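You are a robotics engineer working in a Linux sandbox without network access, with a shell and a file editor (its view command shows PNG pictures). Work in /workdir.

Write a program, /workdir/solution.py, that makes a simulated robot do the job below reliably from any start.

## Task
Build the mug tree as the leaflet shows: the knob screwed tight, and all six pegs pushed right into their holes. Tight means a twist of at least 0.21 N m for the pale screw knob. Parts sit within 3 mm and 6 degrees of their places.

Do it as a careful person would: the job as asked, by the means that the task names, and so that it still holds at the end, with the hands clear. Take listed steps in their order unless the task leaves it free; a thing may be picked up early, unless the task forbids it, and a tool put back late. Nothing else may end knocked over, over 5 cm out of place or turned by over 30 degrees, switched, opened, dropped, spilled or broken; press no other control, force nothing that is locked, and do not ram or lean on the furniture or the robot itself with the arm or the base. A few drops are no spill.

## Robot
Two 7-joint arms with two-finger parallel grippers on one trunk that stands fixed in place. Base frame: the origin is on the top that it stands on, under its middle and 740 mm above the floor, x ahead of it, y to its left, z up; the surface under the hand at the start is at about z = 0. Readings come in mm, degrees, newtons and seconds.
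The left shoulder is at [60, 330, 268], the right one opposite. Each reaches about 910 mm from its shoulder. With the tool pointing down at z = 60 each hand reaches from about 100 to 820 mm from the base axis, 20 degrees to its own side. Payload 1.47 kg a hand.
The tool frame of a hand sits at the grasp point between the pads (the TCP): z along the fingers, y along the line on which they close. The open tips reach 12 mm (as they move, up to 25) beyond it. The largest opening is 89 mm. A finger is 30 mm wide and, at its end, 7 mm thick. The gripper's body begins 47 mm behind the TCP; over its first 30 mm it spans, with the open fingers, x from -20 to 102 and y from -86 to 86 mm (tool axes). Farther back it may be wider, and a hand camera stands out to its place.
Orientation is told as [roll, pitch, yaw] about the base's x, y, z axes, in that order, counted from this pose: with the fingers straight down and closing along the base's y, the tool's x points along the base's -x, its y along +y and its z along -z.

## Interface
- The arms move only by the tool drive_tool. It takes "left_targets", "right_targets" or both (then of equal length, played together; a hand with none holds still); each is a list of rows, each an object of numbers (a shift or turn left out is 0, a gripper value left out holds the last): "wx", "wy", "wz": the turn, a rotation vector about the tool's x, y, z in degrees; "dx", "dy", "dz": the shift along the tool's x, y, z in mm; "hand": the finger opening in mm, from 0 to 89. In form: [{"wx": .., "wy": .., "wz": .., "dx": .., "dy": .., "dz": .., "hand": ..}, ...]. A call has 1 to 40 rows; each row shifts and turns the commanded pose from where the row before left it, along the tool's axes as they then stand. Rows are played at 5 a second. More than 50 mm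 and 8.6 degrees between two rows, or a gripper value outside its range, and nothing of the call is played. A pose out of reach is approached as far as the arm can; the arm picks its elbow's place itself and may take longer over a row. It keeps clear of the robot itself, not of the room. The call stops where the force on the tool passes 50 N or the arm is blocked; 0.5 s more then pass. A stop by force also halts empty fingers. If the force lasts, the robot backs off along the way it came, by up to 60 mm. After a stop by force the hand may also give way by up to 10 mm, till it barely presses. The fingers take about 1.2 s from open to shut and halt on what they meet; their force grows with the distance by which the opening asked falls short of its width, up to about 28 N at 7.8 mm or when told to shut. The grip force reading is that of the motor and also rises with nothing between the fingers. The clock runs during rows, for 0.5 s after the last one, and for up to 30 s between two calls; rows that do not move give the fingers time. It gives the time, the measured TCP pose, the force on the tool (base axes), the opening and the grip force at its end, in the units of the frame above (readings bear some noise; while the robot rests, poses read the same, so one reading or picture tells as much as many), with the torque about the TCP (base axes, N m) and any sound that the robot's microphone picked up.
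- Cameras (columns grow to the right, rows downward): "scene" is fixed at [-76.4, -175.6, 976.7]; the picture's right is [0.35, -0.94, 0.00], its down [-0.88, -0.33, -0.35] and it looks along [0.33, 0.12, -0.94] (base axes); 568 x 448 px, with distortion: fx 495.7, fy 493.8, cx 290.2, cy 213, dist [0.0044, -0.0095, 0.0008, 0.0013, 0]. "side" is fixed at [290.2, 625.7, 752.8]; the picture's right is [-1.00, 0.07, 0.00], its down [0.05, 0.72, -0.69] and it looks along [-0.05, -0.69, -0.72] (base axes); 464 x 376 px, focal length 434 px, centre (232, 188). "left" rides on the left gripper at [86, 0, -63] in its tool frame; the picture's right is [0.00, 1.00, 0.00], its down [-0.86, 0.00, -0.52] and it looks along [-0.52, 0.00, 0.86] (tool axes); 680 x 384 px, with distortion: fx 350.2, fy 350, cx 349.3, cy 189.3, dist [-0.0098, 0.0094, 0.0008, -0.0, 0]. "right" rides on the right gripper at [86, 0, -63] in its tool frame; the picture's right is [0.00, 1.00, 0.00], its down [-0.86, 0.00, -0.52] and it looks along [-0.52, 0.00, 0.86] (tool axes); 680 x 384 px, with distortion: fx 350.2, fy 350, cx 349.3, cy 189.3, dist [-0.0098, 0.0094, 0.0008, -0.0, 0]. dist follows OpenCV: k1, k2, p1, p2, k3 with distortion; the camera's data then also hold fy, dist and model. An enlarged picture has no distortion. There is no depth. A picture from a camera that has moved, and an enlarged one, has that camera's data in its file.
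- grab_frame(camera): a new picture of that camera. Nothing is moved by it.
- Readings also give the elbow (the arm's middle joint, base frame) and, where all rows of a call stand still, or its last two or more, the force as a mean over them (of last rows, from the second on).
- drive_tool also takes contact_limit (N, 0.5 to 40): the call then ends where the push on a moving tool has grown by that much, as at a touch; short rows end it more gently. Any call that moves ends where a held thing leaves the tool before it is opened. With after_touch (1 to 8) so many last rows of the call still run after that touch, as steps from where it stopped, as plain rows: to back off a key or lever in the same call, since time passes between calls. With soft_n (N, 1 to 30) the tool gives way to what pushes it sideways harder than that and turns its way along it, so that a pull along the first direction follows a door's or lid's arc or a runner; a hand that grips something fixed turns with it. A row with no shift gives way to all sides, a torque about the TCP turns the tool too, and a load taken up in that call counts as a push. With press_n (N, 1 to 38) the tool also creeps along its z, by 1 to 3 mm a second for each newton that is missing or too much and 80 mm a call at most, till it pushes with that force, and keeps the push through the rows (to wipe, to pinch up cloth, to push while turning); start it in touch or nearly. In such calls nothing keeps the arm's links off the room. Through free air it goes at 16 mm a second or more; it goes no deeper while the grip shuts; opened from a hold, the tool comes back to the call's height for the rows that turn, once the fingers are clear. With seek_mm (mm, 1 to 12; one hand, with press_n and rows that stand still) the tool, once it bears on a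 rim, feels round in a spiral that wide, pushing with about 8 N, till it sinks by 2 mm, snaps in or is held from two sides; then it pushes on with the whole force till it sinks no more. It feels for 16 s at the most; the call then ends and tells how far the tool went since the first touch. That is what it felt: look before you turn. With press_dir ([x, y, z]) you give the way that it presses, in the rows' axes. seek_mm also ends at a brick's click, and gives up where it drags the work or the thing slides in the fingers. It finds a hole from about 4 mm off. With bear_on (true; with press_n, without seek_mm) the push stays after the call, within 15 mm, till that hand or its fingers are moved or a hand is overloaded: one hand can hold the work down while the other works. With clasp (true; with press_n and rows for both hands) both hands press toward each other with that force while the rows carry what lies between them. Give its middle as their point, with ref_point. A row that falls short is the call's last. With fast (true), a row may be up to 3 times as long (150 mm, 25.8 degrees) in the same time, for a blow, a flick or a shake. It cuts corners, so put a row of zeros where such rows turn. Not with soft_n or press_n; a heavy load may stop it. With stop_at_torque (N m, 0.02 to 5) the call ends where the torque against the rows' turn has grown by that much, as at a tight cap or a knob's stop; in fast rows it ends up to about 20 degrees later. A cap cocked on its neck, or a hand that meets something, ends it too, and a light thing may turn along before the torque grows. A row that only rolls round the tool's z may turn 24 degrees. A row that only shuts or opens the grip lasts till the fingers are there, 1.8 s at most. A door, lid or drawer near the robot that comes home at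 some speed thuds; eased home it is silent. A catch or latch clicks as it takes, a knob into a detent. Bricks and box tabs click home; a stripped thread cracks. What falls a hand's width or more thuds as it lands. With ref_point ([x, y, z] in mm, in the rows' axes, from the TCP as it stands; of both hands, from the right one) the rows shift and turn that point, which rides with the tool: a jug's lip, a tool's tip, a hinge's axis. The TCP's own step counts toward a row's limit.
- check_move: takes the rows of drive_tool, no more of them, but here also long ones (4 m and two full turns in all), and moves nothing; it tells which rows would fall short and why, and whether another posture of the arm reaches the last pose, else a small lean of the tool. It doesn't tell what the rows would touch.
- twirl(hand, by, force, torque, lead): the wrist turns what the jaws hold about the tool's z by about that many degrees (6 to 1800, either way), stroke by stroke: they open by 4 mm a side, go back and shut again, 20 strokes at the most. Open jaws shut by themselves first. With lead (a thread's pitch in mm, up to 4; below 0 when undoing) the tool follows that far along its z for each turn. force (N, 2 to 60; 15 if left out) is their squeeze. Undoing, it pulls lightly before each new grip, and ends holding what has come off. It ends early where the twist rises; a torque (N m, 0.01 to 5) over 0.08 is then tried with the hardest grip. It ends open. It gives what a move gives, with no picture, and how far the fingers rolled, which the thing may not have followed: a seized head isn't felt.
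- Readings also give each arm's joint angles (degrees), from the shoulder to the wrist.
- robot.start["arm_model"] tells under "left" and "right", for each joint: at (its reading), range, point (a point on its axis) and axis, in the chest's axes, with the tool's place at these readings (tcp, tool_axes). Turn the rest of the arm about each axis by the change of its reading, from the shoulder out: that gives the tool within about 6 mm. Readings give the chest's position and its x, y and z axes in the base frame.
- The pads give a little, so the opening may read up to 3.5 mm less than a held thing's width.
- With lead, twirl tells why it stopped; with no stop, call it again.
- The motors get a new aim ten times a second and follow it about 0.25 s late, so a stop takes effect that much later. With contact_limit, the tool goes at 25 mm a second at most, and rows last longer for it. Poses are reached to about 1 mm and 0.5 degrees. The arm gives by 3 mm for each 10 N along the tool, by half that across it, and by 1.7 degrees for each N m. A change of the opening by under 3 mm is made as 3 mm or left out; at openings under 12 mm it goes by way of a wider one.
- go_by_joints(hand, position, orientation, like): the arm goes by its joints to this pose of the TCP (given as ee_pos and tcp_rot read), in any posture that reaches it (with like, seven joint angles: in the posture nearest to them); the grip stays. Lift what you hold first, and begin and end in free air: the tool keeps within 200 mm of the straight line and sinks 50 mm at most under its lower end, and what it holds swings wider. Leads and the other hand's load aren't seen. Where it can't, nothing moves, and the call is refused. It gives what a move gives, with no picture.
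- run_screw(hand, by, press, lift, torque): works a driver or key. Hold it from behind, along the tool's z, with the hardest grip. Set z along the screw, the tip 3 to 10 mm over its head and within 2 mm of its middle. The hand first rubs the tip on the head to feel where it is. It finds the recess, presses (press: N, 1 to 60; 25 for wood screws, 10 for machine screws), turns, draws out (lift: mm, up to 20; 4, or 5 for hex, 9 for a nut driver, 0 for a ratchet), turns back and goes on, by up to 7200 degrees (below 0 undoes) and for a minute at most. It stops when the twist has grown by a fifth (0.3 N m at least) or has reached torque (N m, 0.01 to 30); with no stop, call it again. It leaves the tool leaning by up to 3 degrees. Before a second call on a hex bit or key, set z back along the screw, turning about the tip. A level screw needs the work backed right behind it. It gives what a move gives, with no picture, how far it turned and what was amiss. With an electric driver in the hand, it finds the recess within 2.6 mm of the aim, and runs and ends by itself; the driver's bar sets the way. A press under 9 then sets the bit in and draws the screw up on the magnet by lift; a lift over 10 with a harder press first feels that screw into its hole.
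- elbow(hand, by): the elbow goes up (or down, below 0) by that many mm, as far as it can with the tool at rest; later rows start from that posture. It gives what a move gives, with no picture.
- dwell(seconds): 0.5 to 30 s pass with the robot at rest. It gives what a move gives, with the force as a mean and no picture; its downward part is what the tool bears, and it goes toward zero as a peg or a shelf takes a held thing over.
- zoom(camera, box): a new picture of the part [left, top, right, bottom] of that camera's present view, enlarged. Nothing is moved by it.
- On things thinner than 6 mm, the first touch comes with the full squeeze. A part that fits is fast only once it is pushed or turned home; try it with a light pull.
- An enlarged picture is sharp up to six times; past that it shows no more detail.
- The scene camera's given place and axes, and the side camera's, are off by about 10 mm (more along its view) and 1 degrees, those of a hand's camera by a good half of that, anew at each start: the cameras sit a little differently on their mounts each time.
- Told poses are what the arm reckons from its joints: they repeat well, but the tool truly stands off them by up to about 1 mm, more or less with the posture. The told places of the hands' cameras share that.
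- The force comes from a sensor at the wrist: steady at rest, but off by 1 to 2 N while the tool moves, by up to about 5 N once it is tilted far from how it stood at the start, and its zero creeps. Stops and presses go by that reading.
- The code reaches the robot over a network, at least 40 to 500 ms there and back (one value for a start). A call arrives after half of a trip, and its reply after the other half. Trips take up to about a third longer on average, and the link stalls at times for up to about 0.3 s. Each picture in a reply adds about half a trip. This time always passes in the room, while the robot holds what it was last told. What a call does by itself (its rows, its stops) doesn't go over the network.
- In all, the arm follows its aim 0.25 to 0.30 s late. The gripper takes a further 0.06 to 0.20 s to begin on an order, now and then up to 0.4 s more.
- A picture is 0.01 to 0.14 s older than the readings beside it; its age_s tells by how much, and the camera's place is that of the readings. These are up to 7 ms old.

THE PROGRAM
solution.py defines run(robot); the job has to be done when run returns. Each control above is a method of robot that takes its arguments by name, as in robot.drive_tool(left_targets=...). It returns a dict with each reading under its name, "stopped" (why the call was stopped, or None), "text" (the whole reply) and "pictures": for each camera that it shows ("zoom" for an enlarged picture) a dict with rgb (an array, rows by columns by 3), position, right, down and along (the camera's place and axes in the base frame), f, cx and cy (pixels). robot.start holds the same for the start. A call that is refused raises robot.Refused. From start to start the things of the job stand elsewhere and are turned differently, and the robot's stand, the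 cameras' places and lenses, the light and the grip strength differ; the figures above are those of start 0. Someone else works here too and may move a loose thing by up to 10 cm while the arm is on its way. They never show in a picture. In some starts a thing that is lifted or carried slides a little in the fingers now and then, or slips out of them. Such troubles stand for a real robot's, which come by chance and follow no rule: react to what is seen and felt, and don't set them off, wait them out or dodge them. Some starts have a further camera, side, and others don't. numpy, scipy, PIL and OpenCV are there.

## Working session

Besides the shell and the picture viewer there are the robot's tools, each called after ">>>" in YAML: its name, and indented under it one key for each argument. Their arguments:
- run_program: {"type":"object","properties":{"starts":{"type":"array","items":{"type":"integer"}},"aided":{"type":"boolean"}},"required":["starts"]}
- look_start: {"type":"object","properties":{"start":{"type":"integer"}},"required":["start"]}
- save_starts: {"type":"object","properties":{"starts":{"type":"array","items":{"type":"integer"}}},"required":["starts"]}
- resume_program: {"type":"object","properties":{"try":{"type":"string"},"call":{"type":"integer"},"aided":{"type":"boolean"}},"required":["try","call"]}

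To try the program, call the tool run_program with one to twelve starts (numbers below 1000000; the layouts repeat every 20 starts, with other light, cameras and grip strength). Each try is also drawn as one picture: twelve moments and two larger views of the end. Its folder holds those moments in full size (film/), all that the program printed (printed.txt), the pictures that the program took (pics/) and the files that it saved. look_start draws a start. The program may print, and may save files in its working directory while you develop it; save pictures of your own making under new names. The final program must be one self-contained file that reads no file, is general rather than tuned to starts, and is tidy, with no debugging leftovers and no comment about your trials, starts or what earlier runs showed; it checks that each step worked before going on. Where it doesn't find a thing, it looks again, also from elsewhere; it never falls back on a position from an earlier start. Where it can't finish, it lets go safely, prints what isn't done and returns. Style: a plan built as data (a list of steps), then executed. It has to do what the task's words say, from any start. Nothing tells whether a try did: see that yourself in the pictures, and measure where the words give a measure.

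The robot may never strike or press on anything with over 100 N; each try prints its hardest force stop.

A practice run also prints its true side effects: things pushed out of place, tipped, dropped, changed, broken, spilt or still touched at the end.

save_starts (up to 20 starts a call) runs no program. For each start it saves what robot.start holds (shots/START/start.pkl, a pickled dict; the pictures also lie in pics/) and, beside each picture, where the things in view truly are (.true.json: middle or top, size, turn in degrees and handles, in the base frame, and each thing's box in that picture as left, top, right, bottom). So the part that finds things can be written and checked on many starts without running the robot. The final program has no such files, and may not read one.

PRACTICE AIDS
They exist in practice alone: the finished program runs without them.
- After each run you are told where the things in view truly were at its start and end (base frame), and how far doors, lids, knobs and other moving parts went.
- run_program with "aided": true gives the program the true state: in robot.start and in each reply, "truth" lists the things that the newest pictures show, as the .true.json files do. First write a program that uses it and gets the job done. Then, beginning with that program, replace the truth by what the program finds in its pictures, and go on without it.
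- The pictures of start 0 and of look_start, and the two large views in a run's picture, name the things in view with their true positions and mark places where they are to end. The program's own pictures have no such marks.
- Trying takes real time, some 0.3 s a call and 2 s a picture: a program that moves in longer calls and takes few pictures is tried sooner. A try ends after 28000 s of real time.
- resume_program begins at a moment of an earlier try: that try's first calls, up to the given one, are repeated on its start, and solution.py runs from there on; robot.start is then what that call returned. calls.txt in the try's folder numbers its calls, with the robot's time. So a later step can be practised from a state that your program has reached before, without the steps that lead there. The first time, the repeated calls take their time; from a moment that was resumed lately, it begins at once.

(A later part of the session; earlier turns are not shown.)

```bash
cd /workdir && cat src/20_vision.py
```

```text
# ---------------------------------------------------------------- shapes

def perpendicular(points, tangents, outward, eye):
    """Normals of the planes through the eye and these pieces of edge, pointing outward."""
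    normals = unit(np.cross(tangents, points - eye))
    return normals * np.where(np.sum(normals * outward, -1) < 0, -1, 1)[:, None]


@dataclass
class Edges:
    """Points on edges, with the normals of the planes in which the eye sees them."""
    points: np.ndarray
    normals: np.ndarray

    def __add__(self, other):
        return Edges(np.r_[self.points, other.points], np.r_[self.normals, other.normals])

    def __getitem__(self, which):
        return Edges(self.points[which], self.normals[which])

    def moved(self, T):
        return Edges(apply(T, self.points), self.normals @ T[:3, :3].T)


class Turned:
    """A part turned on a lathe. Its frame is at the middle of its underside, z along its axis."""

    def __init__(self, name, colour, profile, bore=0.0, holes=False):
        self.name, self.colour, self.bore, self.holes = name, colour, bore, holes
        self.profile = np.array(profile, float)
        self.radius, self.height = self.profile.max(0)
        self.middle = UP * self.height / 2

    def rings(self, count=24):
        around = heading(np.linspace(0, 360, count, endpoint=False))
        return self.profile[:, None, :1] * around + self.profile[:, None, 1:] * UP

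    def outline(self, eye):
        """Where the line of sight grazes the part, seen from a point in its frame."""
        closed = np.r_[[[0, self.profile[0, 1]]], self.profile, [[0, self.profile[-1, 1]]]]
        steps = np.diff(closed, axis=0)
        faces = unit(steps[:, ::-1] * [1, -1])
        distance, towards = max(norm(eye[:2]), 1e-6), bearing(eye)
        level = np.sum(faces * (closed[:-1] - [0, eye[2]]), 1)
        spacing = max(1.5, self.radius / 14)
        points, tangents, outward = [], [], []
        for start, step, (out, up), offset in zip(closed, steps, faces, level):
            if abs(offset) < abs(out) * distance:
                count = int(norm(step) / spacing + 0.7)
                r, z = (start + (np.arange(count)[:, None] + 0.5) / max(count, 1) * step).T
                for side in (-1, 1):
                    way = heading(towards + side * np.degrees(np.arccos(offset / (out * distance))))
                    points.append(r[:, None] * way + z[:, None] * UP)
                    tangents.append(np.tile(step[0] * way + step[1] * UP, (count, 1)))
                    outward.append(np.tile(out * way + up * UP, (count, 1)))
        for k, (r, z) in enumerate(self.profile):
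            if steps[k, 0] * steps[k + 1, 1] > steps[k, 1] * steps[k + 1, 0]:
                angles = np.linspace(0, 360, int(2 * np.pi * r / spacing) + 1, endpoint=False)
                facing = faces[k:k + 2, :1] * distance * np.cos(np.radians(angles - towards)) - level[k:k + 2, None]
                ways = heading(angles[facing[0] * facing[1] < 0])
                out, up = faces[k] + faces[k + 1]
                points.append(r * ways + z * UP)
                tangents.append(np.cross(UP, ways))
                outward.append(out * ways + up * UP)
        points, tangents, outward = map(np.concatenate, (points, tangents, outward))
        return Edges(points, perpendicular(points, tangents, outward, eye))

    def marks(self, eye, bore=True, holes=True):
        """The rims of the bore and of the peg holes that face the eye."""
        around = heading(np.arange(0, 360, 15.0))
        rims = []
        if bore and self.bore and abs(unit(eye - self.middle)[2]) > 0.5:
            rims.append(self.bore * around + UP * self.height * (eye[2] > 0))
        for angle in HOLE_BEARINGS if holes and self.holes else ():
            mouth, axis = hole(angle)
            if unit(eye - mouth) @ heading(angle) > 0.25:
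                rims.append(hole_rim(angle, around))
        edges = Edges(np.empty((0, 3)), np.empty((0, 3)))
        for rim in rims:
            edges += Edges(rim, perpendicular(rim, np.roll(rim, 1, 0) - np.roll(rim, -1, 0), rim - rim.mean(0), eye))
        return edges

    def balls(self):
        """Balls that cover the part."""
        radius = min(self.radius, self.height / 2)
        heights = np.linspace(0.8 * radius, self.height - 0.8 * radius, int(self.height / radius / 1.5) + 1)
        return np.array([(0, 0, z, self.radius + 1) for z in heights])

    def tiers(self):
        """Cylinders (radius, bottom, top) that cover the part: one for its wide end, one for what is slender."""
        r, z = self.profile.T
        last = min(np.flatnonzero(r > self.radius / 2)[-1] + 1, len(r) - 1)
        return [(self.radius, z[0], z[last])] + [(r[last:].max(), z[last], self.height)] * int(z[last] < self.height - 5)


def hole(angle):
    """The mouth of a hub's peg hole and its axis, pointing out."""
    return heading(angle) * HUB.radius + UP * HOLE_HEIGHT, heading(angle, HOLE_RISE)


def hole_rim(angle, around):
    """Points where the hole meets the hub's wall, or nearer to or farther from its axis as `around` is scaled."""
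    side, up = around[:, :1] * HOLE_RADIUS, around[:, 1:2] * HOLE_RADIUS
    out = np.sqrt(HUB.radius ** 2 - side ** 2)
    rise = np.radians(HOLE_RISE)
    z = HOLE_HEIGHT + up / np.cos(rise) + (out - HUB.radius) * np.tan(rise)
    return out * heading(angle) + side * heading(angle + 90) + z * UP


HOLE_BEARINGS, HOLE_HEIGHT, HOLE_RISE, HOLE_RADIUS = (0.0, 120.0, 240.0), 30.5, 40.0, 5.1
HUB = Turned("hub", "pale", [(21.4, 0), (28.1, 2.9), (28.9, 5.1), (29, 41), (27.9, 44.2), (24.1, 48.9), (20.6, 50)],
             4.6, True)
SPACER = Turned("spacer", "red", [(16.8, 0), (18.4, 2.1), (17.9, 5.6), (13.9, 9.4), (17.7, 20.3), (17.7, 31.8),
                                  (13.9, 42.8), (17.9, 46.4), (18.4, 49.9), (16.8, 52)], 4.6)
COLLAR = Turned("collar", "red", [(13.6, 0), (18.3, 6.7), (18.4, 13.1), (13.9, 20)], 4.6)
KNOB = Turned("knob", "pale", [(11.8, 0), (13.4, 1.6), (12.9, 4.8), (8.2, 10.8), (12.4, 15.8), (15.7, 21), (15.8, 30.2),
                               (15, 33.1), (7.3, 42.7), (2.7, 47.4), (0.4, 48)])
PEG = Turned("peg", "dark", [(3.4, 0), (4.87, 1.8), (4.87, 30), (7, 31.4), (7.2, 34.4), (5.8, 37.4), (6.9, 51.1),
                             (5.15, 80.5), (8.2, 86.3), (8.1, 90.8), (0.4, 95)])
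DISC = Turned("foot", "red", [(80, 0), (80, 11), (72, 18)])
FOOT = Turned("foot", "red", [(80, 0), (80, 11), (72, 18), (58, 21), (32, 24), (22, 30), (14.5, 40), (23.5, 58),
                              (21.5, 73), (14, 85), (20.5, 94), (20, 98)])
ROD = Turned("rod", "steel", [(4, 98), (4, 279.8), (2.8, 281)])
MALLET_HEAD = Turned("mallet", "brown", [(33, 0), (37, 12), (35, 70), (28, 88)])
MALLET = Turned("mallet", "brown", [(45, 0), (45, 100), (22, 110), (22, 245)])


# ---------------------------------------------------------------- pictures

TONES = np.float32([[1, -1, 0], [0, 1, -1], [1 / 3, 1 / 3, 1 / 3]]).T
TONE_WEIGHTS = np.float32([3.0, 3.0, 1.0])


def soft_step(value, width):
    return 0.5 + 0.5 * np.tanh(value / width / 2)


def finger_blocks(opening):
    """The corners of boxes that cover the fingers and their links, in the tool frame."""
    half, tip = opening / 2, fingertip_reach(opening)
    boxes = [((-15, 15), (half, half + 7.3), (tip - 46, tip)), ((-8, 8), (half, half + 14.5), (tip - 60, tip - 17)),
             ((-20, 20), (half + 4, half + 40), (tip - 62, tip - 38))]
    return [np.array(list(itertools.product(*box))) * [1, side, 1] for box in boxes for side in (-1, 1)]


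def told_frame(picture):
    u, _, v = np.linalg.svd(np.c_[picture["right"], picture["down"], picture["along"]])
    return pose(picture["position"], u @ v)


class View:
    """A picture without its distortion, as tones: log red/green, log green/blue and log brightness."""

    def __init__(self, picture, frame, table=0.0, tool=None, opening=None, in_way=np.empty((0, 4))):
        self.frame, self.table, self.tool, self.opening, self.in_way = frame, table, tool, opening, in_way
        self.focal = np.array([picture["f"], picture.get("fy", picture["f"])])
        self.centre = np.array([picture["cx"], picture["cy"]])
        rgb = np.ascontiguousarray(picture["rgb"])
        if "dist" in picture:
            lens = np.r_[np.c_[np.diag(self.focal), self.centre], [[0, 0, 1]]]
            rgb = cv2.undistort(rgb, lens, np.array(picture["dist"]))
        self.light = cv2.GaussianBlur(rgb.astype(np.float32), (0, 0), 0.7) + 6
        self.tones = np.log(self.light) @ TONES
        self.size = np.array(rgb.shape[1::-1])

    @property
    def eye(self):
        return self.frame[:3, 3]

    def in_tool_frame(self):
        view = copy.copy(self)
        view.frame, view.tool = inverse(self.tool) @ self.frame, np.eye(4)
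        view.in_way = np.c_[apply(inverse(self.tool), self.in_way[:, :3]), self.in_way[:, 3]]
        return view

    def depth(self, points):
        return (points - self.eye) @ self.frame[:3, 2]

    def project(self, points):
        local = (np.asarray(points) - self.eye) @ self.frame[:3, :3]
        return local[..., :2] / np.maximum(local[..., 2:], 1.0) * self.focal + self.centre

    def on_plane(self, pixels, z=0.0):
        rays = np.concatenate([(pixels - self.centre) / self.focal, np.ones(pixels.shape[:-1] + (1,))], -1)
        rays = rays @ self.frame[:3, :3].T
        return self.eye + rays * (z - self.eye[2]) / np.minimum(rays[..., 2:], -1e-6)

    def sample(self, image, pixels):
        """An image's values at any array of pixels; zero outside it."""
        flat = np.clip(pixels.reshape(-1, 2), -9, 9000).astype(np.float32)
        grid = np.resize(flat, (len(flat) // 256 + 1, 256, 2))
        values = cv2.remap(image, grid, None, cv2.INTER_LINEAR)
        return values.reshape((-1,) + image.shape[2:])[:len(flat)].reshape(pixels.shape[:-1] + image.shape[2:])

    def shows(self, points):
        return (self.sample(self.clear, self.project(points)) > 0.9) & (self.depth(points) > 20)

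    def paint(self, mask, points, value=1.0):
        """Marks what the convex hull of these points covers."""
        if (self.depth(points) > 3).all():
            corners = cv2.convexHull(np.clip(self.project(points), -9000, 9000).astype(np.float32))
            cv2.fillConvexPoly(mask, np.round(corners * 8).astype(np.int32), value, shift=3)

    def silhouette(self, shape, frame):
        mask = np.zeros(self.size[::-1], np.float32)
        rings = apply(frame, shape.rings())
        for lower, upper in zip(rings, rings[1:]):
            self.paint(mask, np.r_[lower, upper])
        return mask

    @cached_property
    def clear(self):
        """Where the picture shows the room and not the hand's own fingers or the balls that are in its way."""
        hidden = np.ones(self.size[::-1], np.float32)
        hidden[3:-3, 3:-3] = 0
        for block in finger_blocks(self.opening) if self.tool is not None else ():
            self.paint(hidden, apply(self.tool, block))
        for ball in self.in_way[self.depth(self.in_way[:, :3]) > self.in_way[:, 3]]:
            centre, size = self.project(ball[:3]), 1.1 * ball[3] * self.focal[0] / self.depth(ball[:3])
            cv2.circle(hidden, np.clip(centre, -9000, 9000).astype(int).tolist(), int(size), 1.0, -1)
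        return 1 - cv2.dilate(hidden, np.ones((int(self.focal[0] / 120) * 2 + 1,) * 2))

    @cached_property
    def colours(self):
        """How much each pixel looks like each material."""
        red, yellow, bright = np.moveaxis(self.tones - np.float32(self.table), -1, 0)
        small = cv2.resize(np.clip(bright * 60 + 128, 0, 255).astype(np.uint8), None, fx=0.25, fy=0.25)
        around = (cv2.resize(cv2.medianBlur(small, 31), self.size).astype(np.float32) - 128) / 60
        reddish = soft_step(red - 0.07 - 0.35 * np.maximum(yellow, 0.1), 0.02)
        return {"red": reddish,
                "pale": soft_step(yellow + 0.05 * np.clip(bright, -1, 1) - 0.115, 0.02) * (1 - reddish),
                "dark": soft_step(np.maximum(around, -0.4) - bright - 0.27, 0.05) * soft_step(red + 0.06, 0.02),
                "brown": soft_step(yellow - 0.11, 0.02) * soft_step(0.25 - red, 0.03) * soft_step(-bright, 0.08),
                "table": soft_step(0.13 - np.abs(red), 0.02) * soft_step(yellow + 0.07, 0.02),
                "paper": soft_step(-red - yellow - 0.12, 0.025) * soft_step(bright, 0.08)}

    def normals(self, edges):
        return unit((edges.normals @ self.frame[:3, :3])[:, :2] / self.focal)

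    def contrast(self, edges, offsets):
        """How sharply the tones change at these distances (mm) outward of each edge point."""
        scale = self.focal[0] / self.depth(edges.points)[:, None, None]
        normals = self.normals(edges)[:, None]
        pixels = self.project(edges.points)[:, None] + normals * offsets[:, None] * scale
        step = np.maximum(1.0, 0.6 * (offsets[1] - offsets[0]) * scale) * normals
        along = np.clip(0.5 * scale, 0.7, 3.0) * normals[..., ::-1] * [1, -1]
        outer, inner = (sum(self.sample(self.light, pixels + k * along + side) for k in (-1, 0, 1)) for side in (step, -step))
        level = cv2.blur(outer + inner, (15, 1)) / 2 + 1e-3
        inside = ((pixels > 3) & (pixels < self.size - 4)).all(-1)
        return norm((outer - inner) / level @ TONES * TONE_WEIGHTS) * inside

    def find_edges(self, edges, reach):
        """The pixel of the sharpest edge within reach (mm) of each point, and how clear it is (0 to 1)."""
        scale = self.focal[0] / self.depth(edges.points)
        reach = max(reach, 2.0 / np.median(scale))
        offsets = np.linspace(-reach, reach, 25)
        contrast = self.contrast(edges, offsets)
        peaks = (contrast[:, 1:-1] >= contrast[:, :-2]) & (contrast[:, 1:-1] >= contrast[:, 2:])
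        best = 1 + np.argmax(contrast[:, 1:-1] * peaks * (1 - 0.6 * (offsets[1:-1] / reach) ** 2), 1)
        rows = np.arange(len(best))
        before, peak, after = (contrast[rows, best + k] for k in (-1, 0, 1))
        fraction = np.clip((after - before) / (2 * (2 * peak - before - after) + 1e-6), -0.5, 0.5)
        distance = (offsets[best] + fraction * (offsets[1] - offsets[0])) * scale
        pixels = self.project(edges.points) + self.normals(edges) * distance[:, None]
        return pixels, np.clip((peak - 0.04) / 0.14, 0, 1) * peaks[rows, best - 1]


# ---------------------------------------------------------------- measuring things

@dataclass(eq=False)
class Thing:
    """A part and its frame."""
    shape: Turned
    frame: np.ndarray

    @property
    def place(self):
        return self.frame[:3, 3]

    @property
    def axis(self):
        return self.frame[:3, 2]

    @property
    def upright(self):
        return abs(self.axis[2]) > 0.9

    @property
    def upside_down(self):
        return self.axis[2] < -0.9

    @property
    def middle(self):
        return apply(self.frame, self.shape.middle)

    @property
    def yaw(self):
        return bearing(self.frame[:3, 0])

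    def moved(self, T):
        return Thing(self.shape, T @ self.frame)

    def facing_camera(self):
        """The same load in a frame that has its x on the camera's side."""
        return Thing(self.shape, self.frame @ upright(0, bearing(CAMERA_PLACE @ self.frame[:3, :3])))

    def balls(self):
        balls = self.shape.balls()
        return np.c_[apply(self.frame, balls[:, :3]), balls[:, 3]]

    def cylinders(self):
        return [(*self.place[:2], radius, *sorted(self.place[2] + self.axis[2] * np.array(ends)))
                for radius, *ends in self.shape.tiers()]


def visible_edges(view, things, hiding=(), bore=True, holes=True):
    """The edges of these things that no finger and no other thing hides."""
    everything = [*things, *hiding]
    masks = [view.silhouette(thing.shape, thing.frame) for thing in everything]
    found = Edges(np.empty((0, 3)), np.empty((0, 3)))
    for thing, own in zip(things, masks):
        eye = apply(inverse(thing.frame), view.eye)
        outline = thing.shape.outline(eye).moved(thing.frame)
        margin = np.maximum(1.5, 0.4 * view.focal[0] / np.maximum(view.depth(outline.points), 10))[:, None]
        edges = outline[view.sample(own, view.project(outline.points) + margin * view.normals(outline)) < 0.5]
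        edges += thing.shape.marks(eye, bore, holes).moved(thing.frame)
        pixels = view.project(edges.points)
        shown = (view.sample(view.clear, pixels) > 0.9) & (view.depth(edges.points) > 20)
        for other, mask in zip(everything, masks):
            if other is not thing:
                covered = view.sample(cv2.dilate(mask, np.ones((5, 5))), pixels) > 0.1
                shown &= ~(covered & in_front(other, edges.points, view.eye))
        found += edges[shown]
    return found


def in_front(thing, points, eye):
    """Whether the thing, where it covers these points in a picture, is the nearer."""
    start, ends = apply(inverse(thing.frame), eye), apply(inverse(thing.frame), points)
    samples = ends[:, None] + unit(start - ends)[:, None] * np.arange(0.0, 320.0, 3.0)[:, None]
    r, z = thing.shape.profile.T
    inside = norm(samples[..., :2]) < np.interp(samples[..., 2], z, r, left=-9, right=-9) + 1.5
    return inside.any(1)


@dataclass
class Fit:
    """A motion that brings things to where pictures show them, and the share of their edges that then agree."""
    motion: np.ndarray
    agreement: float
    count: int


def fit(views, things, spread, about=None, hiding=(), reach=4.0, **marks):
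    """Moves things as one body till their edges meet those in the pictures.

    `spread` tells how far they may be off: shifts along and turns round the axes of the frame `about`.
    """
    def edges_after(motion):
        moved = [thing.moved(motion) for thing in things]
        pairs = [(view, visible_edges(view, moved, hiding, **marks)) for view in views]
        return [(view, edges) for view, edges in pairs if len(edges.points)]

    about = pose(things[0].middle) if about is None else about
    shift = best_shift(edges_after(np.eye(4)), about[:3, :3], np.array(spread[:3], float), reach)
    return align(edges_after, about, np.array(spread, float), shift, (min(reach, 3.0), 2.0, 1.2, 0.8))


def align(edges_after, about, spread, shift, windows):
    """Seeks each edge within a narrowing window, and each time solves for the motion that meets them best."""
    state, free = np.r_[shift, 0, 0, 0], np.flatnonzero(spread)

    def motion(values):
        return about @ pose(values[:3], rotation(values[3:])) @ inverse(about)

    agreement, count = 0.0, 0
    for window in windows:
        seen = [(view, apply(inverse(motion(state)), edges.points), view.normals(edges), *view.find_edges(edges, window))
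                for view, edges in edges_after(motion(state))]
        if not seen:
            break
        clearness = np.concatenate([item[4] for item in seen])
        pixel = np.concatenate([view.depth(apply(motion(state), points)) / view.focal[0] for view, points, *_ in seen])

        def misses(values):
            return pixel * np.concatenate([np.sum((view.project(apply(motion(values), points)) - pixels) * normals, 1)
                                           for view, points, normals, pixels, _ in seen])

        noise = 0.08 + 0.35 * pixel
        J = np.array([misses(state + 0.01 * np.eye(6)[k]) - misses(state) for k in free]).T / 0.01
        for _ in range(6):
            miss = misses(state)
            weight = 0.25 * clearness / (1 + (miss / (noise + window / 8)) ** 2) ** 2 / noise ** 2
            state[free] -= np.linalg.solve(J.T @ (weight[:, None] * J) + np.diag(spread[free] ** -2.0),
                                           J.T @ (weight * miss) + state[free] / spread[free] ** 2)
        agreement = float(np.mean((np.abs(misses(state)) < 0.3 + pixel) * np.minimum(2 * clearness, 1)))
        count = len(pixel)
    return Fit(motion(state), agreement, count)


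def best_shift(seen, axes, spread, reach):
    """The shift, up to reach, that lays the most edge points on edges."""
    steps = np.linspace(-reach, reach, 2 * int(min(reach / 0.7, 12)) + 1)
    grid = np.array(list(itertools.product(*[steps[np.abs(steps) <= 3 * s + 1e-6] for s in spread])))
    votes = -0.5 * np.sum((grid / np.maximum(spread, 1e-6)) ** 2, 1)
    offsets = np.linspace(-1.8 * reach, 1.8 * reach, 2 * len(steps) + 9)
    for view, edges in seen:
        edges = edges[::len(edges.points) // 120 + 1]
        strength = np.minimum(view.contrast(edges, offsets) / 0.3, 1)
        index = np.round((grid @ axes.T @ edges.normals.T - offsets[0]) / (offsets[1] - offsets[0])).astype(int)
        votes += strength[np.arange(len(strength)), np.clip(index, 0, len(offsets) - 1)].sum(1)
    return grid[np.argmax(votes)]


def guess_held(view, load, spread, reach, doubt, about=None):
    """A load fitted to a view, and its rating: how well the view agrees, less the doubt in such a change."""
    found = fit([view], [load], spread, about, reach=reach, holes=False)
    return load.moved(found.motion), found.agreement * min(found.count / 30, 1) - doubt


def measure_held(view, load):
    """A part in the fingers, all in the tool frame, and its rating. It may have slid far, or swivelled."""
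    outward = load.axis * np.sign(load.axis[2])
    rated = [guess_held(view, load, (1.5, 0.3, 1.5, 0.2, 0.2, 0.2), 3, 0)]
    rated += [guess_held(view, load.moved(pose(slide * outward)), (4, 0.3, 4, 0.2, 0.2, 0.2), 9, 0.04)
              for slide in (0, 10, 20, 30, 40)]
    slid = max(rated, key=lambda pair: pair[1])[0]
    if load.shape is PEG:
        own_axes = pose(load.middle, load.facing_camera().frame[:3, :3])
        rated = [guess_held(view, load, (0.35, 0.3, slide, 0.2, 0.5, 0.2), 2 * slide + 1, 0.003 * slide, own_axes)
                 for slide in (1, 6)]
        rated += swivelled_pegs(view, load) + swivelled_pegs(view, slid)
    else:
        rated.append(guess_held(view, slid, (4, 0.3, 4, 0.2, 6, 0.2), 6, 0.14))
    return max(rated, key=lambda pair: pair[1])


def swivelled_pegs(view, peg):
    """Rated guesses at a peg that may have swivelled between the fingertips as its end was pushed aside."""
    pivot = peg.place + peg.axis * ((UP * (fingertip_reach(view.opening) - 2) - peg.place) @ peg.axis)
    starts = [(swivel, 1.0) for swivel in (0, -4, 4, -8, 8, -13, 13, -19, 19)] + [(0, 3.5), (-7, 3.5), (7, 3.5)]
    return [guess_held(view, peg.moved(turned(rotation([0, swivel, 0]), pivot)), (0.8 * slide, 0.3, 1.5 * slide, 0.2, 2, 0.2),
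                       4 * slide, 0.05 + 0.003 * abs(swivel) + 0.02 * slide, pose(pivot)) for swivel, slide in starts]


def finger_edges(opening, eye):
    """The outline of the fingers in the tool frame."""
    pieces = [((15.3, 6.9, -4), (15.3, 6.9, -14), (0, 1, 0), 8), ((15.3, 3.3, -0.8), (15.3, 5.5, -0.8), (0, 0, 1), 4),
              ((7.4, 13.8, -23), (7.4, 13.8, -33), (0, 1, 0), 8)]
    if opening > 45:
        pieces += [((9, 0, 0.2), (-9, 0, 0.2), (0, -1, 1), 10), ((-14.8, 0, -7), (-14.8, 0, -34), (-1, -1, 0), 16)]
    corner = np.array([0, opening / 2, fingertip_reach(opening)])
    rows = np.array([(point + corner, np.subtract(end, start), outward) for start, end, outward, count in pieces
                     for point in np.linspace(start, end, count)])
    points, tangents, outward = np.concatenate([rows, rows * [1, -1, 1]]).transpose(1, 0, 2)
    return Edges(points, perpendicular(points, tangents, outward, eye))


def camera_mount(views):
    """A hand camera's true frame in the tool frame, from where it sees the fingers at several openings."""
    views = [view.in_tool_frame() for view in views]
    told = views[0].frame
    sideways = np.arange(-21, 21.1, 1.2)
    shifts = np.array(list(itertools.product(sideways, sideways, np.arange(-35, 35.1, 2.5))))
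    votes = 0
    for view in views:
        edges = finger_edges(view.opening, view.eye)[::2]
        pixels, step = view.project(edges.points + (shifts @ CAMERA_AXES.T)[:, None]), 3 * view.normals(edges)
        bright = np.ascontiguousarray(view.tones[..., 2])
        votes += np.clip(view.sample(bright, pixels + step) - view.sample(bright, pixels - step), -0.5, 0.5).sum(1)

    def edges_after(motion):
        return [(view, finger_edges(view.opening, apply(inverse(motion), view.eye)).moved(motion)) for view in views]

    found = align(edges_after, told, np.array([6, 6, 12, 0.5, 0.5, 0.5]), shifts[np.argmax(votes)], (2, 1.2, 0.8, 0.6))
    return inverse(found.motion) @ told, found.agreement
```

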